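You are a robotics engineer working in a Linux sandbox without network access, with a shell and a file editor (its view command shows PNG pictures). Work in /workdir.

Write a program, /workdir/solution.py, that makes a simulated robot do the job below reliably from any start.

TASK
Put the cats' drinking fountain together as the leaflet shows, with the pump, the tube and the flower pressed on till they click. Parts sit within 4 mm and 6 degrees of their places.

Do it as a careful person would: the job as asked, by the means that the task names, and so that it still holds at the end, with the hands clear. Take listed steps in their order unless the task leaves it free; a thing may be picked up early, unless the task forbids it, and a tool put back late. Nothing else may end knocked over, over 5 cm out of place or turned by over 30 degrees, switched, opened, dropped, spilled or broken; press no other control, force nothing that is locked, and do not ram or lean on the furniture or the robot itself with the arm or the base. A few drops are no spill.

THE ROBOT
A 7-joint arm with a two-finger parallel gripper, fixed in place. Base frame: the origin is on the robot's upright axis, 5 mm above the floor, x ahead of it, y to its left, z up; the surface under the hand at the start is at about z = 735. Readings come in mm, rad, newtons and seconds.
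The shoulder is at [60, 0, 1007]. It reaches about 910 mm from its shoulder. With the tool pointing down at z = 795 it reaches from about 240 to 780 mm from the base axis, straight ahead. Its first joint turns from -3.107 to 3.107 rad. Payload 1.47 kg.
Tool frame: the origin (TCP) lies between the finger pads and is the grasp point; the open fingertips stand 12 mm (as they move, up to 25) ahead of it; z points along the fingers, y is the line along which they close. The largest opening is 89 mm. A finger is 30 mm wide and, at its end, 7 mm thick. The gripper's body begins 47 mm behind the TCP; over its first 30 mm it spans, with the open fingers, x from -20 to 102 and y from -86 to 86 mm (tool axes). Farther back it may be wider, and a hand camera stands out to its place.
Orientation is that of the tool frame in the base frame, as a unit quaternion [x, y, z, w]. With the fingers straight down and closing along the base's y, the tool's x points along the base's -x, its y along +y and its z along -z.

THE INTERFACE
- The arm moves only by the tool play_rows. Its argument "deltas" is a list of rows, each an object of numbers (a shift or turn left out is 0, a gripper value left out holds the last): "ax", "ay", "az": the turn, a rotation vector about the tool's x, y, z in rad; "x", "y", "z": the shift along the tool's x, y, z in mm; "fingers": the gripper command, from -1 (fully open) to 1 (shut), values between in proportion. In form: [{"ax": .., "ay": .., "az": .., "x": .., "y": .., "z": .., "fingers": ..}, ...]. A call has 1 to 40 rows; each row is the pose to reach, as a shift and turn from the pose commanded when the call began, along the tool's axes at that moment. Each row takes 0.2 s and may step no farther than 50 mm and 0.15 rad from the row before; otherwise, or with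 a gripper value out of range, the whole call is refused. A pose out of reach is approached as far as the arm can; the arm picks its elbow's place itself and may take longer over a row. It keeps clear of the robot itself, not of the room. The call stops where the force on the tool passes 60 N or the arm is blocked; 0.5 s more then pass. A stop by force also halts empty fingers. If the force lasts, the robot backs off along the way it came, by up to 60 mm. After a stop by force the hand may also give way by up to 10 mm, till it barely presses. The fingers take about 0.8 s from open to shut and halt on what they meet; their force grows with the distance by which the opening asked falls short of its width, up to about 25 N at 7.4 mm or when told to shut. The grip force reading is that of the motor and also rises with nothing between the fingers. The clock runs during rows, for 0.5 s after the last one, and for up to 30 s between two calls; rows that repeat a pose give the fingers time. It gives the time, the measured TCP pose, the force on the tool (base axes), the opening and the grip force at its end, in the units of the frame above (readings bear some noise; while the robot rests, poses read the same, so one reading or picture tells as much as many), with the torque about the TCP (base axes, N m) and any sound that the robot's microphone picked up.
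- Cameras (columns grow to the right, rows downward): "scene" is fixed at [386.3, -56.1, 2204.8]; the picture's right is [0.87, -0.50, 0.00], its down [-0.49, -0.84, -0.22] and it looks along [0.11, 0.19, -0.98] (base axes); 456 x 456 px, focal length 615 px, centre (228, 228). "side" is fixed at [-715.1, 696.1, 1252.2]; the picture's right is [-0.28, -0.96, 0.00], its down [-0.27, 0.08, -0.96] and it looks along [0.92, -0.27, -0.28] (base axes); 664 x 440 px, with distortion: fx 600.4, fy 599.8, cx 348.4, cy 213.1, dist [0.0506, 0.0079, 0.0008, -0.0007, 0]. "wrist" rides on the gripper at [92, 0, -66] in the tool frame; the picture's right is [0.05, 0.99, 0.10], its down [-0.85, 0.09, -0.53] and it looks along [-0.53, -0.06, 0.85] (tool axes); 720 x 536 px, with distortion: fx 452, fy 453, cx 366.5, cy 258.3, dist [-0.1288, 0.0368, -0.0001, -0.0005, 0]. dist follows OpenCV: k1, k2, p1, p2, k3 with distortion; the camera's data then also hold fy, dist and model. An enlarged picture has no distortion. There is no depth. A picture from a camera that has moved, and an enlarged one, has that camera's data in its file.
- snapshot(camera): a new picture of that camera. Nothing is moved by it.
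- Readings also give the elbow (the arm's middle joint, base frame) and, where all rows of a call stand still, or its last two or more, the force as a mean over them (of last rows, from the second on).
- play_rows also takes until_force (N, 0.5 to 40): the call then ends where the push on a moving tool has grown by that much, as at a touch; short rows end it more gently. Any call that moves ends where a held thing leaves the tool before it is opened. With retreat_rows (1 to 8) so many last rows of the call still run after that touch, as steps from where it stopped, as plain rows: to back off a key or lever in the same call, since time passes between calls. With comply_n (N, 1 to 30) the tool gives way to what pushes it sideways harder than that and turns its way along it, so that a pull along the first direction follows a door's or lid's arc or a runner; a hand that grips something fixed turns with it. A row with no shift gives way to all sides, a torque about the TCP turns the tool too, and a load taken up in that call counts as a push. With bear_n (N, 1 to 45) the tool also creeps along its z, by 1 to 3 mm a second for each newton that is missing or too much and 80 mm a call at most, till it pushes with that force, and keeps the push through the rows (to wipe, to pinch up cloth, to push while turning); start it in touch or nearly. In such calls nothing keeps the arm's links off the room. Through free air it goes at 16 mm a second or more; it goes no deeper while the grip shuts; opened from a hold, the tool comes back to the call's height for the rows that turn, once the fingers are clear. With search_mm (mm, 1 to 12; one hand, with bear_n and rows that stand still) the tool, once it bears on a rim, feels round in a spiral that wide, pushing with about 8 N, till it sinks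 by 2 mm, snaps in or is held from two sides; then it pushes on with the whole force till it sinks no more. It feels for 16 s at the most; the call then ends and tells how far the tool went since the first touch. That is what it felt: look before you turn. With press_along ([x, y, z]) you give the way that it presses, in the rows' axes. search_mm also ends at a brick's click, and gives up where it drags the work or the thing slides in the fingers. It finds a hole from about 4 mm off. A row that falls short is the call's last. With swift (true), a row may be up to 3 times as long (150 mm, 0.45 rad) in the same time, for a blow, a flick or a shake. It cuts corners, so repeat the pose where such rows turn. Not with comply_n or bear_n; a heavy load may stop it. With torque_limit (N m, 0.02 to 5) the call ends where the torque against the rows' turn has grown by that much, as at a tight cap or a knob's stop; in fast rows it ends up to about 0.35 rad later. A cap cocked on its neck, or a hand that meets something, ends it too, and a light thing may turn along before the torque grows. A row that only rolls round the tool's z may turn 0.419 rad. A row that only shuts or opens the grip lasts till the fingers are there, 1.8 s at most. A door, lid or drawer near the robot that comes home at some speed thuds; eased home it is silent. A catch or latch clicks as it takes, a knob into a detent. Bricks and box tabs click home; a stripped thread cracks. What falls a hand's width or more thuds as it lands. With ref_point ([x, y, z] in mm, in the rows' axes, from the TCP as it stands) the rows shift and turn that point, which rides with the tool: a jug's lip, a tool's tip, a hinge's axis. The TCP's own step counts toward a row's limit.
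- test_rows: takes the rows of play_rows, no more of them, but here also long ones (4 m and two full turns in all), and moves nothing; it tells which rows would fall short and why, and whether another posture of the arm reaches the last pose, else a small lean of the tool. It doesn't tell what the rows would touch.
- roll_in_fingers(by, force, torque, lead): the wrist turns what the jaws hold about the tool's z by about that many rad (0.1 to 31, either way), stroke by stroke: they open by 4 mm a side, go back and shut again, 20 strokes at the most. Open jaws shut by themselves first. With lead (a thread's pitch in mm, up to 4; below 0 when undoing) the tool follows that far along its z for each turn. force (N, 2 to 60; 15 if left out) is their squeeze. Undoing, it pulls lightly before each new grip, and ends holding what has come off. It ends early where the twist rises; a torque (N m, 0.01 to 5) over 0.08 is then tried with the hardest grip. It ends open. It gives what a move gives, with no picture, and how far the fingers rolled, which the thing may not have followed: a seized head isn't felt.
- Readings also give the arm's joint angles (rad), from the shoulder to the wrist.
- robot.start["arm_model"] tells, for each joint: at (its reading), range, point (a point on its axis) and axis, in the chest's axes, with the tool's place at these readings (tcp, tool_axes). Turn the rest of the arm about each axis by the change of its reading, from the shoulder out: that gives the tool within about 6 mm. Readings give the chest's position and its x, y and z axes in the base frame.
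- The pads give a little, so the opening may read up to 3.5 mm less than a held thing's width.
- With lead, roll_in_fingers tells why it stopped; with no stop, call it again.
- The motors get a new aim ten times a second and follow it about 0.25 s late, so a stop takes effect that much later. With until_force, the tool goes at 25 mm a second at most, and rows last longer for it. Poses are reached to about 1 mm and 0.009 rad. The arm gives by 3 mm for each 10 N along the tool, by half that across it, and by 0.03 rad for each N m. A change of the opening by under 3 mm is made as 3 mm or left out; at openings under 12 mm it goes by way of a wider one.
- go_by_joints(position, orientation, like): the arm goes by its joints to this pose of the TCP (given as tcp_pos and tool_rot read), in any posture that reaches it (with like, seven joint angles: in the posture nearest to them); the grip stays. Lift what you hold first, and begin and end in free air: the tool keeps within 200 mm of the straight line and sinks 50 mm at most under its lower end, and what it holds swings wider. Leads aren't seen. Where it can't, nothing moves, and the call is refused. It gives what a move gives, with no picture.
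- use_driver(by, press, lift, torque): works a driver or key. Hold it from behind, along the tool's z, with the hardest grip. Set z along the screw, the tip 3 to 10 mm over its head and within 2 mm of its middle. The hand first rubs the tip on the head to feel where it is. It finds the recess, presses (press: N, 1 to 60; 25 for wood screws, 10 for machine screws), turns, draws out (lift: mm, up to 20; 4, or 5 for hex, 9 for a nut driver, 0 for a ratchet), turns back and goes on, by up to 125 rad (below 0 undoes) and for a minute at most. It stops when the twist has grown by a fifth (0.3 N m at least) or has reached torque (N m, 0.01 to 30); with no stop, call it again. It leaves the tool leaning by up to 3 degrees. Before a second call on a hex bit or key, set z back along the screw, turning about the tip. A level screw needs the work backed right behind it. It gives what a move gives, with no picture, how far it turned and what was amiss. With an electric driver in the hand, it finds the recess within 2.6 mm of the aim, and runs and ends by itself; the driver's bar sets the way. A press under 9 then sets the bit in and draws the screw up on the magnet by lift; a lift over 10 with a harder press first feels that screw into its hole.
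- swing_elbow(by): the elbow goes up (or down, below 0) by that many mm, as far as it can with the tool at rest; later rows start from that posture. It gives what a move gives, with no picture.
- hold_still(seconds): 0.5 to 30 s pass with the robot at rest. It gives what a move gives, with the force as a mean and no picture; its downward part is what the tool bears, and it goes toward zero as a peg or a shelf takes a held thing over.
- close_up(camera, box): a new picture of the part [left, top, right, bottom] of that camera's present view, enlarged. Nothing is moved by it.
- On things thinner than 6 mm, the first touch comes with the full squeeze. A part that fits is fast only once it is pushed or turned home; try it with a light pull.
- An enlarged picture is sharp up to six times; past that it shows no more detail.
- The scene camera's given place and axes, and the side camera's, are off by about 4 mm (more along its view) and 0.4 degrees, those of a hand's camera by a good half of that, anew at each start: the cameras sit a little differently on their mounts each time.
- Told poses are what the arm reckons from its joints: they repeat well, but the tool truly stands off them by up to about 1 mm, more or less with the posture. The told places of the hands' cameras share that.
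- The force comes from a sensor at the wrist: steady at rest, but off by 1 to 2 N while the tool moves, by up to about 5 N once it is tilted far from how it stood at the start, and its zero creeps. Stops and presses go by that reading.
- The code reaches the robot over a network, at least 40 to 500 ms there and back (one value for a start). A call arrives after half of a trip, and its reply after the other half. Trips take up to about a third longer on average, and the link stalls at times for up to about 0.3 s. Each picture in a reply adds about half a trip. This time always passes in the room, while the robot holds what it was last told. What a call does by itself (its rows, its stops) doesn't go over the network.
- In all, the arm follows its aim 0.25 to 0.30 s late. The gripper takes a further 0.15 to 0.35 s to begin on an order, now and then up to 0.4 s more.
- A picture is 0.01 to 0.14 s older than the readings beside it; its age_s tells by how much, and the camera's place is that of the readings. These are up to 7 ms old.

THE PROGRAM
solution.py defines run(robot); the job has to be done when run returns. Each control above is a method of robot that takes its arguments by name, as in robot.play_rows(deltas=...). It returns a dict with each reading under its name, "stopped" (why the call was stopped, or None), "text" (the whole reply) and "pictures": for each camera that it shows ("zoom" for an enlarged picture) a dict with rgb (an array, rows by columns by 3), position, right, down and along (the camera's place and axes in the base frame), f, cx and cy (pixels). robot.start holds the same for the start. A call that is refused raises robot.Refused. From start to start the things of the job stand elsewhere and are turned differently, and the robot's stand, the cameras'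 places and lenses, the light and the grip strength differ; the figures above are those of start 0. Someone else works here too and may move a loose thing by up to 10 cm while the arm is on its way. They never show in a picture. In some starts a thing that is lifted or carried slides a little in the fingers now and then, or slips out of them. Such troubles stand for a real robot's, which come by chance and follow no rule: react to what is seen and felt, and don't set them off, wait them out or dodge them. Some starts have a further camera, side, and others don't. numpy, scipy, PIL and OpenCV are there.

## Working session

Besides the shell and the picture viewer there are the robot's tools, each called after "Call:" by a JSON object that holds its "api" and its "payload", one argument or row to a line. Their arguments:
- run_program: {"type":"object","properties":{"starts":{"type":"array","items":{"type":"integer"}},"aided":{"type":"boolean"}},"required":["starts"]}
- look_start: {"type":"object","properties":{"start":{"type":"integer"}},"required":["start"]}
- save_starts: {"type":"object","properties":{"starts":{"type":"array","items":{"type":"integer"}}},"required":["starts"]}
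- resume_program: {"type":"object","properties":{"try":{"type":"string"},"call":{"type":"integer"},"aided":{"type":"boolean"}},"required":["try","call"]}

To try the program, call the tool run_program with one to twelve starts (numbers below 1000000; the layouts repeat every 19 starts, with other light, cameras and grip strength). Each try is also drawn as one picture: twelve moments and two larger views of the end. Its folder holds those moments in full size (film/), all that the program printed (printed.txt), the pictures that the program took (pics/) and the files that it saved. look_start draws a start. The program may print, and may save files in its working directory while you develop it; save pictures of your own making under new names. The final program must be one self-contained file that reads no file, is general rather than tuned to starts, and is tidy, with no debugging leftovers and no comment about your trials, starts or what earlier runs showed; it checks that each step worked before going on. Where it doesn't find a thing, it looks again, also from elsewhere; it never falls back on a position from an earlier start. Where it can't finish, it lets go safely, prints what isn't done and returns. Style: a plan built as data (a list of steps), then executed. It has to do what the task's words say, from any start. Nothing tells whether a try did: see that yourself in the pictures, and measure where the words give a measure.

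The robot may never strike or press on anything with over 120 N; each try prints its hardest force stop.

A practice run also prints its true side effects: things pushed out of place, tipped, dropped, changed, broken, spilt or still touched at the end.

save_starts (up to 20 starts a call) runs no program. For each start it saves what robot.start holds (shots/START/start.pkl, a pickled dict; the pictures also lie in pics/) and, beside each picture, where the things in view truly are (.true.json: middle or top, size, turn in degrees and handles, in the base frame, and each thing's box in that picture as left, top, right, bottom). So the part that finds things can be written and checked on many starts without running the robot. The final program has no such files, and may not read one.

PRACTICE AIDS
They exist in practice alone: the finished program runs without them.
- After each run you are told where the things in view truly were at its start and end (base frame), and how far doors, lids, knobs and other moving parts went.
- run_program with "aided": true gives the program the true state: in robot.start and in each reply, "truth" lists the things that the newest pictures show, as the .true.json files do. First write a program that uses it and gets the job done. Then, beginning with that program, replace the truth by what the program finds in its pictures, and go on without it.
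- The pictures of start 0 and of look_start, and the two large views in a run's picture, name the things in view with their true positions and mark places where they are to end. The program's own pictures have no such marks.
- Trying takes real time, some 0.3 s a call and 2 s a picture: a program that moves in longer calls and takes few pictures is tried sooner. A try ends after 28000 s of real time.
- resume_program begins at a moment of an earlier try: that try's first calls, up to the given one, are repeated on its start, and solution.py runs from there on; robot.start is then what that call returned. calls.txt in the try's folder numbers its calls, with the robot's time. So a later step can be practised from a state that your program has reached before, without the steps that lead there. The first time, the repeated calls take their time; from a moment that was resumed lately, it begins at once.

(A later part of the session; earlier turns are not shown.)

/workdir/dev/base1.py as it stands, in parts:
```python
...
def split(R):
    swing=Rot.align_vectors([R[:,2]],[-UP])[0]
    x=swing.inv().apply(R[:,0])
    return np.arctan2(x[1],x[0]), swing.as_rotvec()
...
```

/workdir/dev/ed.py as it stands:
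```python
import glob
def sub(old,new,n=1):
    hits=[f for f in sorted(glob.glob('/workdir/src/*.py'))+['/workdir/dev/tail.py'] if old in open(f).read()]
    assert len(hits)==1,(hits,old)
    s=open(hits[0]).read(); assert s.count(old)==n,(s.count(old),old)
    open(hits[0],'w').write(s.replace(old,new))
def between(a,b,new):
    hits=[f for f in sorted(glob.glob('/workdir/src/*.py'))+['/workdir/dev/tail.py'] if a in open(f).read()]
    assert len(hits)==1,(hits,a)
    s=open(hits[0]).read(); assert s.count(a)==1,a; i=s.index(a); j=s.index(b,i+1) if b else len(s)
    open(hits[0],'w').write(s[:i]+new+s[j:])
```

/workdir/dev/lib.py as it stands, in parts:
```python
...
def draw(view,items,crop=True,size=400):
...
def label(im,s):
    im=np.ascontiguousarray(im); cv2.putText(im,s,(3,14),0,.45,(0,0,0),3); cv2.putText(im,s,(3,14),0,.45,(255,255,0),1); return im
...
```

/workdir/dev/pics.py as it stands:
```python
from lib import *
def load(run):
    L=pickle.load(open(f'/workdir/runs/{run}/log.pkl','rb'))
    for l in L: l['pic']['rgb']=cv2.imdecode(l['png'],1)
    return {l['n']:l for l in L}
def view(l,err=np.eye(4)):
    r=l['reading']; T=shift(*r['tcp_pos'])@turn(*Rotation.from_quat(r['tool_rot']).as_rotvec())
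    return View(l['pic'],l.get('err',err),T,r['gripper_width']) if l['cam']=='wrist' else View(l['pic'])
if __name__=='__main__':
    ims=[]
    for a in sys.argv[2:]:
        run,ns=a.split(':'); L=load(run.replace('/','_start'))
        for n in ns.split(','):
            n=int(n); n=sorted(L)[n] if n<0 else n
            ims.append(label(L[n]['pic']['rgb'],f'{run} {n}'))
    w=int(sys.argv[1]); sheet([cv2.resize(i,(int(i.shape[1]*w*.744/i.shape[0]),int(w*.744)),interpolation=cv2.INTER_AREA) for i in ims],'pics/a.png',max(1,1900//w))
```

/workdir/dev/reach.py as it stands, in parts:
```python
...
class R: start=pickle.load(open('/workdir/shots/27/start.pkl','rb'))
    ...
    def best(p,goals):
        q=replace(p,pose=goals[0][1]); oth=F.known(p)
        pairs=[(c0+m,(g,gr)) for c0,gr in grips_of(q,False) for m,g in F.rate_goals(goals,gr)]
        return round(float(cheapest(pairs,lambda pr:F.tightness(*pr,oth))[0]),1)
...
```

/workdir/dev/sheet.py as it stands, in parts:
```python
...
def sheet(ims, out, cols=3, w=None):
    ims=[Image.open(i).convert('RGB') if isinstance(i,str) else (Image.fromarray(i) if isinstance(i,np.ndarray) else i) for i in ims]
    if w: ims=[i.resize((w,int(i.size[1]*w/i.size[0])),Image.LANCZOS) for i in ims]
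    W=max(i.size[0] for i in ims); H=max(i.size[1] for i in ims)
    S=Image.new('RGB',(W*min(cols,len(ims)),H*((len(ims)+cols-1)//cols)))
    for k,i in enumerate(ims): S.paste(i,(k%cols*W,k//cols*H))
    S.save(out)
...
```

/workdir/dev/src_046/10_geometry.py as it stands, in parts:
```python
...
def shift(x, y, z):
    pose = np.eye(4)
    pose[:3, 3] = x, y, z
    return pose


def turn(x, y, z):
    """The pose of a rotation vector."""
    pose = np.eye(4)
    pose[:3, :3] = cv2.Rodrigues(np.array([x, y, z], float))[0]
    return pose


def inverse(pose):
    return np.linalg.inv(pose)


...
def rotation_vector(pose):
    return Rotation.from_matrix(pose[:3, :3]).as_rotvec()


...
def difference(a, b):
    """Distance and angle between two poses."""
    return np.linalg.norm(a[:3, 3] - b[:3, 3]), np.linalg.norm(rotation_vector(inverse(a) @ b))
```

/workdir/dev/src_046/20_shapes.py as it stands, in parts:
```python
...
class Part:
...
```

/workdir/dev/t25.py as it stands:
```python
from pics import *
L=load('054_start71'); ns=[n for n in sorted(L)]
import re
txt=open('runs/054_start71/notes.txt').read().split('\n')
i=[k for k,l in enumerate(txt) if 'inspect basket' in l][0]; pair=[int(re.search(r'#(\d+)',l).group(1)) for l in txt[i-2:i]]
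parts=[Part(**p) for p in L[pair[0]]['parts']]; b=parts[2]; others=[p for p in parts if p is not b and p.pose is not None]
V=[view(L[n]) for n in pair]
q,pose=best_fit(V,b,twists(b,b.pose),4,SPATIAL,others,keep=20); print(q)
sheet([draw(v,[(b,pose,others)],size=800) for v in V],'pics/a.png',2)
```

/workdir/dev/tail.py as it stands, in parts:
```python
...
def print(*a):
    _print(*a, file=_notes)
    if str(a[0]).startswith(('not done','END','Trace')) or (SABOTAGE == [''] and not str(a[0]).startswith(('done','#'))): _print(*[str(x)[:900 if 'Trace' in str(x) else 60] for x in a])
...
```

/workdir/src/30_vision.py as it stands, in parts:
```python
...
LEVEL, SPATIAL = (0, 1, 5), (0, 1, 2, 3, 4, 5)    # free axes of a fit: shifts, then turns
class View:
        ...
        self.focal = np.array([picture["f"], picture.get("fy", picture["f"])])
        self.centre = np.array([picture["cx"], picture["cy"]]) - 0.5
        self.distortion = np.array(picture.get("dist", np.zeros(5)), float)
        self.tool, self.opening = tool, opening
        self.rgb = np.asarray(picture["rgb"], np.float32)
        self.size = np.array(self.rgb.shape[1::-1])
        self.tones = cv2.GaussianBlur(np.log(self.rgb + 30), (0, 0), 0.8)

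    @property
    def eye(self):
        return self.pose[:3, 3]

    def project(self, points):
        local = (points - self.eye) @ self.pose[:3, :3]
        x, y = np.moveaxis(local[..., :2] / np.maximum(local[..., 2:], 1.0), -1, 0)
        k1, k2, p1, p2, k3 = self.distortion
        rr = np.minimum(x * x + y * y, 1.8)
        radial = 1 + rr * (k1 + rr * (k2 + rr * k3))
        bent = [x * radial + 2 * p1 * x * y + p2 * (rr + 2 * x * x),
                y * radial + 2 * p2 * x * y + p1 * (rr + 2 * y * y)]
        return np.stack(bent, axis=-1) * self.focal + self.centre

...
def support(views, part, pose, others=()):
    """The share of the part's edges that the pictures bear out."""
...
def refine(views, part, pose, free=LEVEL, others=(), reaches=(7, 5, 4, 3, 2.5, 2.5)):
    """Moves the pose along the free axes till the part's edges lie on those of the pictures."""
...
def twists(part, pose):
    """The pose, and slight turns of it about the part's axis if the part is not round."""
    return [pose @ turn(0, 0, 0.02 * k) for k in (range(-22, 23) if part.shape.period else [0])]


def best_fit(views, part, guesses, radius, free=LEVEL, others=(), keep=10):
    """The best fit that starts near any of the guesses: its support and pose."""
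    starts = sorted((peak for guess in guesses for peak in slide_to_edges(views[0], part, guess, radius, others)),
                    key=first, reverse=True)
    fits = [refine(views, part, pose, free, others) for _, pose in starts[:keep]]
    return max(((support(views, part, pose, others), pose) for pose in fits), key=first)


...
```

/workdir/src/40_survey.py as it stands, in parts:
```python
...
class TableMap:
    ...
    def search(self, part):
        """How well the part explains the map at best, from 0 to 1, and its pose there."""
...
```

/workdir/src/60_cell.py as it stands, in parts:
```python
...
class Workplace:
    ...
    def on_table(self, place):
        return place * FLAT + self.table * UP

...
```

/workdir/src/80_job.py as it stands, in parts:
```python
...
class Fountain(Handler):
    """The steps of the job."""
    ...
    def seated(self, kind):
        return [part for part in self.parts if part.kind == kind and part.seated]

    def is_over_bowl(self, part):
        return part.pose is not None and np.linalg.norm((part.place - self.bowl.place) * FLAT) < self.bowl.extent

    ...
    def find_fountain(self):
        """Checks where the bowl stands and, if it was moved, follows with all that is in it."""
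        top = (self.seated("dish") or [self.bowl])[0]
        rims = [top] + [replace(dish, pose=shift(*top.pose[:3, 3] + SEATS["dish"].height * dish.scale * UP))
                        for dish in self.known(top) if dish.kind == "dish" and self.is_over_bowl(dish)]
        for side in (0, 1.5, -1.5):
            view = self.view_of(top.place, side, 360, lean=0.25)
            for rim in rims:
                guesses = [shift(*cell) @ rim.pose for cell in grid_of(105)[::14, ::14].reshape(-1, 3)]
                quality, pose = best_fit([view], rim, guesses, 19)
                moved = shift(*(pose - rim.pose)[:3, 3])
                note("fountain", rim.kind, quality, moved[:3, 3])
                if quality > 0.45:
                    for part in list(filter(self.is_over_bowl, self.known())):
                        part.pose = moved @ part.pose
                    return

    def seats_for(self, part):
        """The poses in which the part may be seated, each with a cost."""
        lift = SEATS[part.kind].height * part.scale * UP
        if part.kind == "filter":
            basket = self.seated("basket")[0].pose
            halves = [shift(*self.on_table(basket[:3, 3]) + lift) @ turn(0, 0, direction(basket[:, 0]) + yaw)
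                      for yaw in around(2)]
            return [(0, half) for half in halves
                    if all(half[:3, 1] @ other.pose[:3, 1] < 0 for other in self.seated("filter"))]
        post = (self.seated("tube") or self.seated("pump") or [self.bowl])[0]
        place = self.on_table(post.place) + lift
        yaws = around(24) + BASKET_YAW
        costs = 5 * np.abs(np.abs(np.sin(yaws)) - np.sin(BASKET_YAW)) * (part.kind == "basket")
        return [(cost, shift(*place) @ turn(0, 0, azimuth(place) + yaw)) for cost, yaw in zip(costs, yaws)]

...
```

Call:
{"api": "run_program", "payload": {
  "starts": [82,83,84,85,86,87,88,89,90,91,92,93]
}}

```text
start 82: the program ran to its end; ended at 687 s after 359 calls; force stops 0; side effects: none; picture: runs/055_start82/film.png
truly, at the start (base frame, mm): fountain bowl middle [564.0, 184.0, 790.0], turned -63.0 degrees; sponge sleeve middle [489.0, 25.0, 761.0], turned 154.0 degrees; filter basket middle [412.0, 548.0, 763.0], turned 109.0 degrees; charcoal filter middle [185.0, 379.0, 762.0], turned -67.0 degrees; charcoal filter middle [611.0, -150.0, 762.0], turned -43.0 degrees; drinking dish middle [767.0, 15.0, 765.0], turned 29.0 degrees; fountain pump middle [346.0, 280.0, 771.0], turned 65.0 degrees; riser tube middle [298.0, 187.0, 759.0], turned -147.0 degrees; flower spout middle [346.0, 127.0, 762.0], turned 69.0 degrees
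truly, at the end (base frame, mm): fountain bowl middle [546.0, 240.0, 790.0], turned -63.0 degrees; sponge sleeve middle [547.0, 241.0, 776.0], turned 154.0 degrees; filter basket middle [547.0, 241.0, 813.0], turned 61.0 degrees; charcoal filter middle [507.0, 263.0, 816.0], turned 62.0 degrees; charcoal filter middle [587.0, 219.0, 816.0], turned -118.0 degrees; drinking dish middle [546.0, 241.0, 843.0], turned 31.0 degrees; fountain pump middle [546.0, 240.0, 780.0], turned 67.0 degrees; riser tube middle [546.0, 240.0, 835.0], turned -28.0 degrees; flower spout middle [546.0, 240.0, 883.0], turned -177.0 degrees
trouble: the views of the bowl do not agree
END seated 9 heard snap snap snap peak 24 N cpu 75

start 83: the program ran to its end; ended at 674 s after 362 calls; force stops 0; side effects: none; picture: runs/055_start83/film.png
truly, at the start (base frame, mm): fountain bowl middle [640.0, 316.0, 790.0], turned -41.0 degrees; sponge sleeve middle [543.0, 177.0, 761.0], turned 61.0 degrees; filter basket middle [421.0, 610.0, 763.0], turned -177.0 degrees; charcoal filter middle [317.0, 404.0, 762.0], turned 147.0 degrees; charcoal filter middle [751.0, -25.0, 762.0], turned -31.0 degrees; drinking dish middle [858.0, 98.0, 765.0], turned 52.0 degrees; fountain pump middle [445.0, 251.0, 771.0], turned 144.0 degrees; riser tube middle [491.0, 423.0, 759.0], turned -65.0 degrees; flower spout middle [598.0, 105.0, 762.0], turned 0.0 degrees
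truly, at the end (base frame, mm): fountain bowl middle [639.0, 315.0, 790.0], turned -41.0 degrees; sponge sleeve middle [639.0, 316.0, 776.0], turned 134.0 degrees; filter basket middle [639.0, 315.0, 812.0], turned -116.0 degrees; charcoal filter middle [599.0, 334.0, 815.0], turned 64.0 degrees; charcoal filter middle [681.0, 295.0, 815.0], turned -116.0 degrees; drinking dish middle [639.0, 316.0, 842.0], turned 33.0 degrees; fountain pump middle [639.0, 315.0, 780.0], turned 150.0 degrees; riser tube middle [639.0, 315.0, 834.0], turned 150.0 degrees; flower spout middle [639.0, 315.0, 881.0], turned 3.0 degrees
trouble: the part slipped out of the fingers
END seated 9 heard snap snap snap peak 34 N cpu 74

start 84: the program ran to its end; ended at 816 s after 451 calls; force stops 0; side effects: none; picture: runs/055_start84/film.png
truly, at the start (base frame, mm): fountain bowl middle [685.0, 301.0, 784.0], turned -32.0 degrees; sponge sleeve middle [527.0, 490.0, 758.0], turned -23.0 degrees; filter basket middle [427.0, 570.0, 760.0], turned 32.0 degrees; charcoal filter middle [405.0, 327.0, 759.0], turned -55.0 degrees; charcoal filter middle [759.0, -50.0, 759.0], turned -57.0 degrees; drinking dish middle [931.0, 52.0, 762.0], turned -50.0 degrees; fountain pump middle [631.0, 499.0, 768.0], turned 26.0 degrees; riser tube middle [663.0, 90.0, 757.0], turned -15.0 degrees; flower spout middle [538.0, 187.0, 760.0], turned 78.0 degrees
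truly, at the end (base frame, mm): fountain bowl middle [695.0, 309.0, 784.0], turned -30.0 degrees; sponge sleeve middle [695.0, 309.0, 771.0], turned -14.0 degrees; filter basket middle [695.0, 309.0, 803.0], turned 61.0 degrees; charcoal filter middle [661.0, 329.0, 806.0], turned 60.0 degrees; charcoal filter middle [730.0, 289.0, 806.0], turned -119.0 degrees; drinking dish middle [695.0, 309.0, 829.0], turned -48.0 degrees; fountain pump middle [695.0, 309.0, 775.0], turned 15.0 degrees; riser tube middle [695.0, 309.0, 822.0], turned 150.0 degrees; flower spout middle [695.0, 309.0, 864.0], turned 136.0 degrees
trouble: the basket does not sit right
trouble: the filter no longer lies where it did
END seated 9 heard snap snap snap peak 33 N cpu 101

start 85: the program ran to its end; ended at 678 s after 330 calls; force stops 0; side effects: none; picture: runs/055_start85/film.png
truly, at the start (base frame, mm): fountain bowl middle [642.0, 214.0, 782.0], turned 52.0 degrees; sponge sleeve middle [570.0, -16.0, 755.0], turned 109.0 degrees; filter basket middle [478.0, 534.0, 757.0], turned -134.0 degrees; charcoal filter middle [372.0, 277.0, 756.0], turned -9.0 degrees; charcoal filter middle [758.0, -164.0, 756.0], turned 177.0 degrees; drinking dish middle [855.0, 30.0, 759.0], turned 73.0 degrees; fountain pump middle [513.0, 48.0, 765.0], turned 116.0 degrees; riser tube middle [572.0, 437.0, 754.0], turned 88.0 degrees; flower spout middle [399.0, 137.0, 757.0], turned 94.0 degrees
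truly, at the end (base frame, mm): fountain bowl middle [643.0, 214.0, 782.0], turned 50.0 degrees; sponge sleeve middle [644.0, 214.0, 769.0], turned 102.0 degrees; filter basket middle [644.0, 213.0, 802.0], turned -126.0 degrees; charcoal filter middle [678.0, 190.0, 805.0], turned -125.0 degrees; charcoal filter middle [611.0, 238.0, 805.0], turned 54.0 degrees; drinking dish middle [644.0, 213.0, 829.0], turned 56.0 degrees; fountain pump middle [643.0, 214.0, 773.0], turned 110.0 degrees; riser tube middle [643.0, 214.0, 822.0], turned -71.0 degrees; flower spout middle [643.0, 214.0, 865.0], turned 101.0 degrees
END seated 9 heard snap snap snap peak 24 N cpu 74

start 86: the program ran to its end; ended at 673 s after 327 calls; force stops 0; side effects: none; picture: runs/055_start86/film.png
truly, at the start (base frame, mm): fountain bowl middle [544.0, 265.0, 774.0], turned -35.0 degrees; sponge sleeve middle [517.0, 70.0, 745.0], turned 15.0 degrees; filter basket middle [257.0, 631.0, 747.0], turned -29.0 degrees; charcoal filter middle [176.0, 395.0, 746.0], turned -9.0 degrees; charcoal filter middle [760.0, -26.0, 746.0], turned -55.0 degrees; drinking dish middle [867.0, 206.0, 749.0], turned 160.0 degrees; fountain pump middle [440.0, 162.0, 755.0], turned -160.0 degrees; riser tube middle [347.0, 363.0, 743.0], turned 36.0 degrees; flower spout middle [288.0, 212.0, 746.0], turned -19.0 degrees
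truly, at the end (base frame, mm): fountain bowl middle [544.0, 265.0, 774.0], turned -35.0 degrees; sponge sleeve middle [544.0, 265.0, 760.0], turned 46.0 degrees; filter basket middle [545.0, 265.0, 796.0], turned -116.0 degrees; charcoal filter middle [586.0, 246.0, 800.0], turned -116.0 degrees; charcoal filter middle [503.0, 285.0, 800.0], turned 64.0 degrees; drinking dish middle [544.0, 265.0, 827.0], turned 135.0 degrees; fountain pump middle [544.0, 265.0, 764.0], turned -51.0 degrees; riser tube middle [544.0, 265.0, 819.0], turned -56.0 degrees; flower spout middle [544.0, 265.0, 866.0], turned 79.0 degrees
trouble: the dish no longer lies where it did
END seated 9 heard snap snap snap peak 35 N cpu 59

start 87: the program ran to its end; ended at 646 s after 360 calls; force stops 0; side effects: none; picture: runs/055_start87/film.png
truly, at the start (base frame, mm): fountain bowl middle [279.0, 584.0, 772.0], turned -4.0 degrees; sponge sleeve middle [116.0, 457.0, 744.0], turned -173.0 degrees; filter basket middle [553.0, 644.0, 746.0], turned 6.0 degrees; charcoal filter middle [-23.0, 451.0, 745.0], turned 171.0 degrees; charcoal filter middle [564.0, 413.0, 745.0], turned -1.0 degrees; drinking dish middle [-143.0, 652.0, 748.0], turned 90.0 degrees; fountain pump middle [107.0, 621.0, 754.0], turned 39.0 degrees; riser tube middle [146.0, 701.0, 743.0], turned -108.0 degrees; flower spout middle [415.0, 395.0, 745.0], turned -176.0 degrees
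truly, at the end (base frame, mm): fountain bowl middle [279.0, 585.0, 772.0], turned -5.0 degrees; sponge sleeve middle [279.0, 586.0, 759.0], turned 163.0 degrees; filter basket middle [279.0, 586.0, 794.0], turned 108.0 degrees; charcoal filter middle [237.0, 572.0, 797.0], turned 109.0 degrees; charcoal filter middle [321.0, 600.0, 797.0], turned -72.0 degrees; drinking dish middle [279.0, 586.0, 823.0], turned 44.0 degrees; fountain pump middle [279.0, 585.0, 763.0], turned 38.0 degrees; riser tube middle [279.0, 585.0, 816.0], turned -64.0 degrees; flower spout middle [279.0, 585.0, 862.0], turned 179.0 degrees
END seated 9 heard snap snap snap peak 36 N cpu 69

start 88: the program ran to its end; ended at 577 s after 310 calls; force stops 0; side effects: none; picture: runs/055_start88/film.png
truly, at the start (base frame, mm): fountain bowl middle [607.0, 156.0, 769.0], turned -53.0 degrees; sponge sleeve middle [448.0, 142.0, 742.0], turned 59.0 degrees; filter basket middle [345.0, 494.0, 744.0], turned 28.0 degrees; charcoal filter middle [297.0, 292.0, 743.0], turned 119.0 degrees; charcoal filter middle [705.0, -142.0, 743.0], turned -58.0 degrees; drinking dish middle [818.0, 19.0, 746.0], turned 16.0 degrees; fountain pump middle [384.0, 183.0, 752.0], turned -119.0 degrees; riser tube middle [427.0, 265.0, 741.0], turned 109.0 degrees; flower spout middle [542.0, -3.0, 744.0], turned -61.0 degrees
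truly, at the end (base frame, mm): fountain bowl middle [607.0, 156.0, 769.0], turned -53.0 degrees; sponge sleeve middle [607.0, 157.0, 756.0], turned -24.0 degrees; filter basket middle [607.0, 157.0, 791.0], turned 51.0 degrees; charcoal filter middle [573.0, 184.0, 794.0], turned 52.0 degrees; charcoal filter middle [641.0, 131.0, 794.0], turned -128.0 degrees; drinking dish middle [608.0, 157.0, 819.0], turned 23.0 degrees; fountain pump middle [607.0, 156.0, 760.0], turned -112.0 degrees; riser tube middle [607.0, 156.0, 811.0], turned -68.0 degrees; flower spout middle [607.0, 156.0, 856.0], turned -7.0 degrees
END seated 9 heard snap snap snap peak 34 N cpu 58

start 89: the program ran to its end; ended at 751 s after 365 calls; force stops 0; side effects: none; picture: runs/055_start89/film.png
truly, at the start (base frame, mm): fountain bowl middle [577.0, 232.0, 773.0], turned -20.0 degrees; sponge sleeve middle [441.0, 165.0, 746.0], turned -68.0 degrees; filter basket middle [439.0, 621.0, 748.0], turned 1.0 degrees; charcoal filter middle [310.0, 365.0, 747.0], turned -49.0 degrees; charcoal filter middle [755.0, -64.0, 747.0], turned -57.0 degrees; drinking dish middle [870.0, 44.0, 750.0], turned 39.0 degrees; fountain pump middle [618.0, 38.0, 756.0], turned -52.0 degrees; riser tube middle [754.0, 205.0, 745.0], turned 69.0 degrees; flower spout middle [497.0, 462.0, 747.0], turned 104.0 degrees
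truly, at the end (base frame, mm): fountain bowl middle [579.0, 233.0, 773.0], turned -19.0 degrees; sponge sleeve middle [579.0, 232.0, 760.0], turned -122.0 degrees; filter basket middle [579.0, 232.0, 794.0], turned 62.0 degrees; charcoal filter middle [616.0, 213.0, 797.0], turned -118.0 degrees; charcoal filter middle [543.0, 253.0, 797.0], turned 62.0 degrees; drinking dish middle [579.0, 232.0, 822.0], turned 4.0 degrees; fountain pump middle [579.0, 233.0, 764.0], turned -51.0 degrees; riser tube middle [579.0, 233.0, 815.0], turned 96.0 degrees; flower spout middle [579.0, 233.0, 859.0], turned 104.0 degrees
trouble: the sponge no longer lies where it did
trouble: the part slipped out of the fingers
END seated 9 heard snap snap snap peak 34 N cpu 78

start 90: the program ran to its end; ended at 632 s after 321 calls; force stops 0; side effects: none; picture: runs/055_start90/film.png
truly, at the start (base frame, mm): fountain bowl middle [462.0, 491.0, 785.0], turned 43.0 degrees; sponge sleeve middle [354.0, 339.0, 758.0], turned -116.0 degrees; filter basket middle [672.0, 285.0, 760.0], turned -64.0 degrees; charcoal filter middle [80.0, 666.0, 759.0], turned 138.0 degrees; charcoal filter middle [545.0, 179.0, 759.0], turned -23.0 degrees; drinking dish middle [352.0, 690.0, 762.0], turned 106.0 degrees; fountain pump middle [198.0, 469.0, 768.0], turned -126.0 degrees; riser tube middle [247.0, 387.0, 756.0], turned 104.0 degrees; flower spout middle [300.0, 435.0, 759.0], turned 64.0 degrees
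truly, at the end (base frame, mm): fountain bowl middle [462.0, 491.0, 785.0], turned 43.0 degrees; sponge sleeve middle [462.0, 491.0, 772.0], turned -98.0 degrees; filter basket middle [463.0, 492.0, 806.0], turned -94.0 degrees; charcoal filter middle [420.0, 495.0, 809.0], turned 86.0 degrees; charcoal filter middle [507.0, 490.0, 809.0], turned -94.0 degrees; drinking dish middle [463.0, 491.0, 835.0], turned 102.0 degrees; fountain pump middle [462.0, 491.0, 776.0], turned -129.0 degrees; riser tube middle [462.0, 491.0, 827.0], turned 152.0 degrees; flower spout middle [462.0, 491.0, 872.0], turned -4.0 degrees
trouble: the bowl is not where it was
END seated 9 heard snap snap snap peak 19 N cpu 60

start 91: the program ran to its end; ended at 727 s after 399 calls; force stops 0; side effects: none; picture: runs/055_start91/film.png
truly, at the start (base frame, mm): fountain bowl middle [362.0, 567.0, 788.0], turned -41.0 degrees; sponge sleeve middle [144.0, 503.0, 761.0], turned -54.0 degrees; filter basket middle [610.0, 283.0, 763.0], turned -69.0 degrees; charcoal filter middle [4.0, 735.0, 762.0], turned -121.0 degrees; charcoal filter middle [496.0, 148.0, 762.0], turned 160.0 degrees; drinking dish middle [235.0, 816.0, 765.0], turned -37.0 degrees; fountain pump middle [320.0, 362.0, 771.0], turned 30.0 degrees; riser tube middle [282.0, 671.0, 759.0], turned -150.0 degrees; flower spout middle [114.0, 604.0, 762.0], turned -67.0 degrees
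truly, at the end (base frame, mm): fountain bowl middle [362.0, 567.0, 788.0], turned -40.0 degrees; sponge sleeve middle [362.0, 566.0, 775.0], turned -52.0 degrees; filter basket middle [362.0, 568.0, 810.0], turned -82.0 degrees; charcoal filter middle [319.0, 563.0, 813.0], turned 98.0 degrees; charcoal filter middle [406.0, 575.0, 813.0], turned -82.0 degrees; drinking dish middle [363.0, 568.0, 839.0], turned -15.0 degrees; fountain pump middle [362.0, 567.0, 779.0], turned 37.0 degrees; riser tube middle [362.0, 567.0, 831.0], turned -5.0 degrees; flower spout middle [362.0, 567.0, 877.0], turned -65.0 degrees
trouble: the filter no longer lies where it did
END seated 9 heard snap snap snap peak 38 N cpu 82

start 92: the program ran to its end; ended at 615 s after 325 calls; force stops 0; side effects: none; picture: runs/055_start92/film.png
truly, at the start (base frame, mm): fountain bowl middle [413.0, 504.0, 772.0], turned -57.0 degrees; sponge sleeve middle [358.0, 288.0, 746.0], turned 38.0 degrees; filter basket middle [631.0, 325.0, 748.0], turned 58.0 degrees; charcoal filter middle [90.0, 627.0, 747.0], turned -15.0 degrees; charcoal filter middle [531.0, 174.0, 747.0], turned -92.0 degrees; drinking dish middle [159.0, 809.0, 750.0], turned 42.0 degrees; fountain pump middle [294.0, 606.0, 755.0], turned -38.0 degrees; riser tube middle [325.0, 645.0, 775.0], turned 25.0 degrees; flower spout middle [260.0, 386.0, 747.0], turned -35.0 degrees
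truly, at the end (base frame, mm): fountain bowl middle [415.0, 507.0, 772.0], turned -57.0 degrees; sponge sleeve middle [415.0, 506.0, 759.0], turned 46.0 degrees; filter basket middle [416.0, 507.0, 792.0], turned 90.0 degrees; charcoal filter middle [374.0, 507.0, 795.0], turned 90.0 degrees; charcoal filter middle [457.0, 509.0, 795.0], turned -89.0 degrees; drinking dish middle [415.0, 507.0, 819.0], turned 57.0 degrees; fountain pump middle [415.0, 507.0, 763.0], turned -38.0 degrees; riser tube middle [415.0, 507.0, 812.0], turned 11.0 degrees; flower spout middle [415.0, 507.0, 854.0], turned -45.0 degrees
trouble: the sponge no longer lies where it did
END seated 9 heard snap snap snap peak 24 N cpu 65

start 93: the program ran to its end; ended at 699 s after 368 calls; force stops 0; side effects: none; picture: runs/055_start93/film.png
truly, at the start (base frame, mm): fountain bowl middle [407.0, 457.0, 779.0], turned -74.0 degrees; sponge sleeve middle [474.0, 245.0, 753.0], turned 30.0 degrees; filter basket middle [714.0, 298.0, 755.0], turned 135.0 degrees; charcoal filter middle [104.0, 588.0, 754.0], turned 95.0 degrees; charcoal filter middle [537.0, 101.0, 754.0], turned -64.0 degrees; drinking dish middle [216.0, 740.0, 757.0], turned 11.0 degrees; fountain pump middle [293.0, 589.0, 763.0], turned -70.0 degrees; riser tube middle [340.0, 655.0, 752.0], turned 0.0 degrees; flower spout middle [249.0, 328.0, 755.0], turned -83.0 degrees
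truly, at the end (base frame, mm): fountain bowl middle [375.0, 498.0, 779.0], turned -73.0 degrees; sponge sleeve middle [374.0, 498.0, 766.0], turned 34.0 degrees; filter basket middle [376.0, 498.0, 798.0], turned 94.0 degrees; charcoal filter middle [336.0, 496.0, 801.0], turned 93.0 degrees; charcoal filter middle [415.0, 502.0, 801.0], turned -86.0 degrees; drinking dish middle [375.0, 498.0, 825.0], turned 14.0 degrees; fountain pump middle [375.0, 498.0, 770.0], turned -81.0 degrees; riser tube middle [375.0, 498.0, 818.0], turned 129.0 degrees; flower spout middle [375.0, 498.0, 859.0], turned -85.0 degrees
trouble: the views of the bowl do not agree
END seated 9 heard snap snap snap peak 37 N cpu 74
```

```bash
cd /workdir; grep -n "" runs/055_start84/notes.txt | grep -v "pic wrist\|spot" | cut -c1-110 | tr -s ' ' | sed -n '8,125p'; echo; grep -n -B8 -A16 "not where it was" runs/055_start90/notes.txt | cut -c1-110
```

```text
33: confirm pump 0.94 [0.24 0.26 0. ]
34: calibrated 747.16 0.9303 [-0.7 -1.3 -0.9] [0.87 0.94]
35: gripped pump 40.5 40.76 28.0 89.6 [629.1 496.6 783.2]
37: in hand 0.97 0.68 [0.06 0.34 0.26] [-0.01 -0.01 -0. ]
39: in hand 0.96 0.96 [-0.29 0.14 -0.11] [ 0. -0. 0.]
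40: guide bowl 0.8 [-0.26 0.07 0. ] [ 0. 0. -0.]
42: in hand 0.93 0.68 [0.17 0.08 0.33] [-0. -0.01 -0. ]
43: lowered pump [0. 0. 0.] [0.4 0.2 1.1] [-0.4 0.2 0.4] 0
46: inspect pump 0.82 [-0.11 -0.36 0.35] 0.0
47:done: set the pump in the bowl
48: top 1.7
49: press [-0.7 0.1 3.4] 821.5 819.0
50: press [-1. -0.7 6.1] 821.4 816.5
51: press [-2.2 -1.3 8.8] 821.4 814.0
52: press [-1.2 -0.4 11.9] 821.4 811.5
53: press [-2.9 -1.3 14.7] 821.4 809.0
54: press [-3.2 -1.7 17.9] 821.3 806.5
55: press [-2.9 -1.1 19.4] 821.3 804.0
56: press [-2.3 -1.3 22.4] 821.3 801.5
57: press [-3.6 -1.6 24.9] 821.3 799.0
58: press [-3.4 -1.5 27.5] 821.3 796.5
59: press [-3.4 -1.6 29.5] 821.2 794.0
60: press [-2.4 -1. 32.7] 821.3 791.5
61: #70 t146.0 HEARD snap
62:#70 t146.0 STOP stopped in row 2: the arm was blocked; the commanded pose is now the measured one [687.5, 3
65: inspect pump 0.88 [ 2.8 1.6 -0.5] 0.0
66:done: press the pump till it clicks
68: locate sponge 0.99 [527.9 490.1 747.2] 0.0
69: grip sponge 1.13 [-3.5 0. 26.8] lean 0.22 0.22
71: confirm sponge 0.97 [ 0.09 -0.24 0. ]
73: confirm sponge 0.96 [0.11 0.2 0. ]
74: calibrated 747.16 0.9319 [-0.4 -1.3 -1.4] [0.96 0.96]
75: gripped sponge 44.9 53.96 4.6 175.1 [524.7 490.1 774.5]
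77: in hand 0.91 0.7 [-0.1 0.17 0.67] [ 0. -0.01 0.01]
79: in hand 0.87 0.78 [ 0.55 0.13 -0.27] [ 0. -0.01 -0. ]
80: guide pump 0.8 [0.5 0.32 0. ] [ 0. 0. -0.]
82: in hand 0.87 0.87 [-0.19 -0.02 0.11] [ 0.01 0.01 -0.04]
83: lowered sponge [0. 0. 0.] [ 0.88 0.73 -0.47] [-0.9 -0.6 4.6] 1
86: inspect sponge 0.93 [-0.3 0.33 -0.76] 0.01
87:done: slip the sponge over the pump
89: locate tube 0.9 [625.7 100. 758.9] 1.62
90: rearrange tube 360 False 16.77
92: confirm tube 0.98 [-0.26 -0.19 0. ]
94: confirm tube 0.88 [0.31 0.21 0. ]
95: gripped tube 16.8 16.77 28.1 237.0 [685.6 84. 775. ]
97: in hand 0.88 0.55 [ 0.8 -0.5 -2.5] [-0. -0.01 0.01]
99: in hand 0.83 0.62 [ 0.4 -0.8 -2.7] [-0. -0.03 0.01]
101: locate tube 0.85 [603.8 136.5 758.9] 1.62
102: grip tube 3.74 [-0. 22.9 66.3] lean 0.6 1.02
104: confirm tube 0.8 [-0.35 0.1 0. ]
106: confirm tube 0.91 [-0.31 0.59 0. ]
107: gripped tube 16.3 16.77 27.9 271.1 [637.6 79.3 778.7]
109: in hand 0.94 0.68 [-0.62 -0.64 0.93] [ 0.01 -0.03 -0.01]
111: in hand 0.92 0.27 [ 1.9 -0.5 -1.1] [ 0. 0.03 -0. ]
112: guide pump 0.61 [-1.2 1.1 0. ] [0. 0. 0.]
114: in hand 0.88 0.73 [-1.4 0.3 1.5] [-0. -0.04 0. ]
115: lowered tube [0. 0. 0.] [0.66 0.27 0.84] [ 0. -0.6 0.6] 1
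118: inspect tube 0.85 [0.38 0.33 0.86] 0.0
119: post 0.83 [-0.04 -0.17 0. ]
120:done: set the tube on the pump
121: top 2.49
122: press [-0.2 -0.1 2.4] 891.0 891.0
123: press [-0.3 0. 5.4] 890.9 888.5
124: press [-0.4 0.1 7.8] 890.9 886.0
125: press [-0.7 -0.3 10.3] 890.8 883.5
126: press [-0.3 0.2 12. ] 890.7 881.0
127: #168 t317.5 HEARD snap
128: press [-0.7 -0.3 14.5] 889.7 878.5
131: inspect tube 0.87 [ 1.7 0.4 -0.2] 0.0
132: post 0.86 [-0.02 0.02 0. ]
133:done: press the tube till it clicks
135: locate basket 0.91 [427. 570.2 747.2] 0.0
136: grip basket 1.23 [-4.1 0. 35.1] lean 0.22 0.22
138: confirm basket 0.98 [-0.05 -0.2 0. ]
140: confirm basket 0.95 [0.31 0.22 0. ]
141: gripped basket 28.1 27.96 27.6 352.1 [424.1 568.3 782. ]
143: in hand 0.94 0.68 [-0.37 0.37 -0.27] [-0. -0. -0.01]
145: in hand 0.86 0.25 [-1.4 0.3 3.3] [-0. 0.01 0. ]
146: lowered basket [0. 0. 0.] [ 0.63 0.49 -0.06] [ 0. 0.4 -0.3] 2
149: inspect basket 0.63 [ 0.9 -0.4 4.5] 0.04
150:trouble: the basket does not sit right
152: fountain bowl 0.87 [4. 2.8 0. ]
155: inspect basket 0.84 [-4. -3.2 0.3] 0.01
157: locate basket 0.36 [681.5 294.1 747.2] 0.0
161: hunt basket 0.73 [689.6 304.7 804. ] 0.2 at [694.4 308.9 747.2]
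164: inspect basket 0.85 [-4. -3.4 0.2] 0.01
165: grip basket 2.73 [ 3.5 -2. 35.1] lean 0.22 0.22
167: confirm basket 0.88 [0.18 0.55 0. ]
169: confirm basket 0.58 [0.7 0.68 0. ]
170: gripped basket 28.1 27.96 27.7 450.8 [687.2 303.8 825.5]
172: in hand 0.92 0.43 [-1.1 0.4 -0.5] [ 0. -0. 0.]
174: in hand 0.92 0.65 [-0.23 -0.05 0.84] [-0. -0. -0.]
175: lowered basket [0. 0. 0.] [ 0.3 0.3 71.9] [0.4 0. 0.1] 2
176: lowered basket [1.3 0. 0. ] [ 1.6 0.2 71.8] [-0.1 -0.3 0.3] 2
177: lowered basket [0.7 1.1 0. ] [ 1. 1.3 71.7] [ 0.2 -0.2 0.5] 2
178: lowered basket [-0.6 1.1 0. ] [-0.3 1. 71.7] [ 0. -0.2 0.3] 2
179: lowered basket [-1.3 0. 0. ] [-0.96 0.43 -0.32] [-0.1 -0.4 3.2] 2
182: inspect basket 0.88 [-1.2 0. 0.1] 0.0
183: post 0.9 [-1.5 -0.6 0. ]
184:done: lower the basket over the tube
186: locate filter 0.98 [373.5 305.1 747.2] 0.0
187: grip filter 1.31 [-0. 43.9 40.3] lean 0.0 0.0
189: confirm filter 0.97 [-0.05 0.27 0. ]
191: confirm filter 0.04 [ 4.5 -0.7 0. ]
192:trouble: the filter no longer lies where it did
194: fountain bowl 0.86 [2. 2.3 0. ]
195: #286 t529.4 pic scene
201: locate filter 0.92 [381.6 393.8 747.2] 0.0
202: grip filter 1.36 [-0. 43.9 40.3] lean 0.0 0.0
204: confirm filter 0.97 [0.04 0.18 0. ]
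206: confirm filter 0.88 [-0.06 -0.19 0. ]
207: gripped filter 26.0 26.09 27.9 555.7 [417.2 419.3 787.3]
209: in hand 0.81 0.53 [ 1. 0.1 -0.3] [0. 0.01 0. ]
211: in hand 0.83 0.35 [-0.8 0.3 3.8] [-0.01 0.03 -0. ]
212: guide basket 0.85 [-1.9 -1.8 0. ] [ 0. 0. -0.]
214: in hand 0.85 0.62 [ 0.84 -0.73 -0.6 ] [-0.01 -0. -0.01]
215: lowered filter [0. 0. 0.] [ 0.26 0.31 -0.17] [ 1. -0.6 0.5] 2
218: inspect filter 1.0 [ 1.3 -0.8 -0.1] 0.05

79-    #98 t209.9 pic wrist
80-    confirm tube 0.89 [-0.28 -0.53  0.  ]
81-    gripped tube 18.5 18.2 27.9 216.2 [239.3 415.4 777.3]
82-    #105 t219.2 pic wrist
83-    in hand 0.94 0.44 [ 0.2  0.2 -1.3] [0.   0.01 0.  ]
84-    #108 t224.8 pic wrist
85-    in hand 0.91 0.55 [0.73 0.06 0.36] [-0. -0. -0.]
86-    guide pump 0.45 [-0.5 -1.8  0. ] [ 0.  0. -0.]
87:trouble: the bowl is not where it was
88-    #111 t229.7 pic wrist
89-    fountain bowl 0.95 [0.32 0.24 0.  ]
90-    #114 t235.2 pic wrist
91-    in hand 0.93 0.43 [ 1.8 -1.1  1.7] [0.01 0.04 0.01]
92-    #121 t248.8 pic wrist
93-    locate tube 0.9 [203.1 511.8 745. ] 0.0
94-    grip tube 0.58 [-0.   0.  85.7] lean 0.0 0.0
95-    #123 t251.9 pic wrist
96-    confirm tube 0.85 [-0.36 -0.36  0.  ]
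97-    #127 t256.3 pic wrist
98-    confirm tube 0.9 [0.19 0.36 0.  ]
99-    gripped tube 18.1 18.2 27.8 262.8 [202.9 511.5 830.4]
100-    #134 t265.6 pic wrist
101-    in hand 0.82 0.63 [ 0.95  0.18 -0.77] [ 0.  0. -0.]
102-    #136 t269.4 pic wrist
103-    in hand 0.83 0.81 [ 0.17  0.11 -0.27] [ 0. -0.  0.]
```

```bash
cd /workdir/dev && python3 - <<'E'
from ed import *
sub('''    def is_over_bowl(self, part):''','''    @property
    def foot(self):
        """Where the fountain's axis meets the table, going by the part that shows it best."""
        return self.on_table((self.seated("tube") or self.seated("pump") or [self.bowl])[0].place)

    def is_over_bowl(self, part):''')
sub('''        post = (self.seated("tube") or self.seated("pump") or [self.bowl])[0]
        place = self.on_table(post.place) + lift
''','''        place = self.foot + lift
''')
sub('''        top = (self.seated("dish") or [self.bowl])[0]
''','''        self.bowl.pose = shift(*self.foot)
        top = (self.seated("dish") or [self.bowl])[0]
''')
E
cd ..; sed -i "s/054_start71/055_start84/g" dev/t25.py; python3 dev/t25.py; grep -h "guide" runs/05[45]_*/notes.txt runs/046*/notes.txt | awk '{print $2,$3}' | sort -k2 -n | head -14 | tr '\n' ' '
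```

```text
0.8224685788154602
pump 0.45 pump 0.46 pump 0.47 pump 0.49 pump 0.49 pump 0.5 pump 0.54 basket 0.56 pump 0.58 pump 0.59 pump 0.59 pump 0.59 tube 0.59 pump 0.61 
```

View /workdir/pics/a.png

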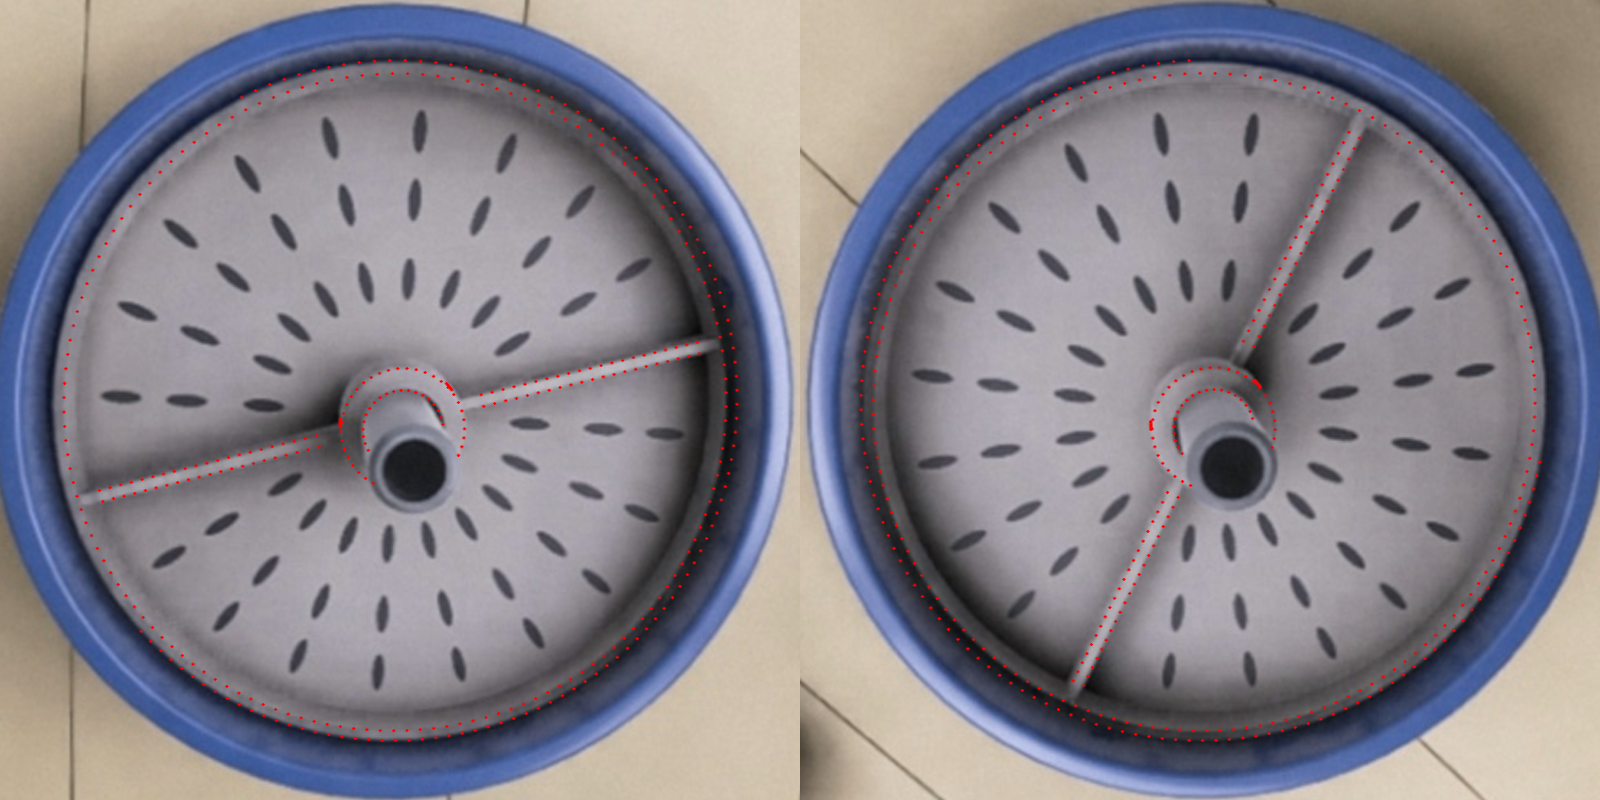

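```bash
cd /workdir; cat > dev/t27.py <<'E'
from pics import *
import re
run='055_start84'
L=load(run); txt=open(f'runs/{run}/notes.txt').read().split('\n')
i=[k for k,l in enumerate(txt) if 'inspect basket' in l][0]; pair=[int(re.search(r'#(\d+)',l).group(1)) for l in txt[i-2:i]]
parts=[Part(**p) for p in L[pair[0]]['parts']]; b=parts[2]; others=[p for p in parts if p is not b and p.pose is not None]
f=Fountain.__new__(Fountain); f.parts=parts; f.bowl=parts[0]; f.table=L[pair[0]]['table']
seat=min((s for _,s in f.seats_for(b)),key=lambda s:difference(s,b.pose)[1]); V=[view(L[n]) for n in pair]
q,good=best_fit(V,b,twists(b,b.pose),4,SPATIAL,others,keep=20); print(q,(good-seat)[:3,3],rotation_vector(inverse(seat)@good))
for k in range(-3,4):
    g=seat@turn(0,0,.02*k)
    print(k,*['%.2f %s'%(support(V,b,p,others),(p-seat)[:3,3]) for p in (g,refine(V,b,g,SPATIAL,others),refine(V,b,g,LEVEL,others),refine(V,b,g,SPATIAL,others,(3,2.5,2.5,2.5)))])
ims=[]
for d in sorted(glob.glob('runs/05[45]_*')+glob.glob('runs/046_*')):
    txt=open(d+'/notes.txt').read().split('\n')
    for i,l in enumerate(txt):
        if 'guide pump' in l and float(l.split()[2])<0.59:
            n=int(re.search(r'#(\d+)',txt[i-2]).group(1)); L=load(d[5:]); parts=[Part(**p) for p in L[n]['parts']]; v=view(L[n]); p=parts[7]; parts[8].pose=v.tool@L[n]['held']; others=[o for o in parts if o is not p and o.pose is not None]
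            q,pose=best_fit([v],p,[p.pose],3,others=others); qb,pb=best_fit([v],parts[0],[shift(*p.pose[:2,3],L[n]['table'])],3,others=parts[6:])
            print(d,l.strip(),'| bowl %.2f'%qb,(pb-p.pose)[:2,3],'|',len([x for x in txt[i:i+12] if 'lowered' in x]),[x.strip() for x in txt[i:i+22] if 'inspect tube' in x][:1])
            ims.append(label(draw(v,[(p,pose,others)],size=400),d[5:]))
sheet(ims,'pics/a.png',4)
E
python3 dev/t27.py
```

```text
0.8224685788154602 [-0.12 -0.45  0.56] [-0.    0.01  0.02]
-3 0.54 [0. 0. 0.] 0.57 [1.08 0.22 4.19] 0.70 [-0.01 -0.6   0.  ] 0.71 [-0.09 -0.5   0.46]
-2 0.54 [0. 0. 0.] 0.61 [1.1  0.19 4.36] 0.82 [-0.05 -0.58  0.  ] 0.71 [-0.05 -0.53  0.45]
-1 0.50 [0. 0. 0.] 0.60 [1.   0.29 4.15] 0.83 [-0.16 -0.54  0.  ] 0.72 [-0.02 -0.53  0.49]
0 0.51 [0. 0. 0.] 0.56 [0.92 0.37 3.82] 0.82 [-0.18 -0.55  0.  ] 0.82 [-0.12 -0.49  0.44]
1 0.66 [0. 0. 0.] 0.55 [0.73 0.46 3.42] 0.82 [-0.18 -0.55  0.  ] 0.82 [-0.12 -0.49  0.44]
2 0.50 [0. 0. 0.] 0.57 [0.74 0.43 3.49] 0.83 [-0.18 -0.55  0.  ] 0.82 [-0.12 -0.49  0.45]
3 0.54 [0. 0. 0.] 0.53 [0.89 0.35 4.12] 0.82 [-0.15 -0.54  0.  ] 0.72 [-0.08 -0.51  0.46]
runs/046_start60 guide pump 0.5 [1.  1.3 0. ] [0. 0. 0.] | bowl 0.92 [ 0.02 -0.57] | 9 ['inspect tube 0.92 [-1.4 -2.   1.7] 0.0']
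runs/046_start68 guide pump 0.49 [0.55 0.15 0.  ] [0. 0. 0.] | bowl 0.89 [0.62 0.18] | 1 ['inspect tube 0.92 [-0.2  0.4  1.9] 0.0']
runs/054_start80 guide pump 0.54 [0.28 0.18 0.  ] [ 0.  0. -0.] | bowl 0.87 [0.33 0.07] | 1 ['inspect tube 0.91 [ 0.  -0.2  1.4] 0.0']
runs/055_start83 guide pump 0.47 [ 0.4  -0.13  0.  ] [0. 0. 0.] | bowl 0.85 [ 0.51 -0.25] | 1 ['inspect tube 0.94 [-0.5  0.5  2.5] 0.0']
runs/055_start85 guide pump 0.49 [-0.3 -1.5  0. ] [0. 0. 0.] | bowl 0.92 [-0.3  -0.08] | 1 ['inspect tube 0.91 [-0.1 -0.9  1.9] 0.0']
runs/055_start90 guide pump 0.45 [-0.5 -1.8  0. ] [ 0.  0. -0.] | bowl 0.83 [ 0.33 -0.09] | 0 []
runs/055_start90 guide pump 0.58 [ 0.03 -0.18  0.  ] [0. 0. 0.] | bowl 0.70 [ 0.05 -0.09] | 1 ['inspect tube 0.93 [ 0.2 -0.4  2.1] 0.0']
runs/055_start91 guide pump 0.46 [0.06 0.08 0.  ] [0. 0. 0.] | bowl 0.73 [-0.5  -0.44] | 1 ['inspect tube 0.92 [-0.4  0.3  2.1] 0.0']
```

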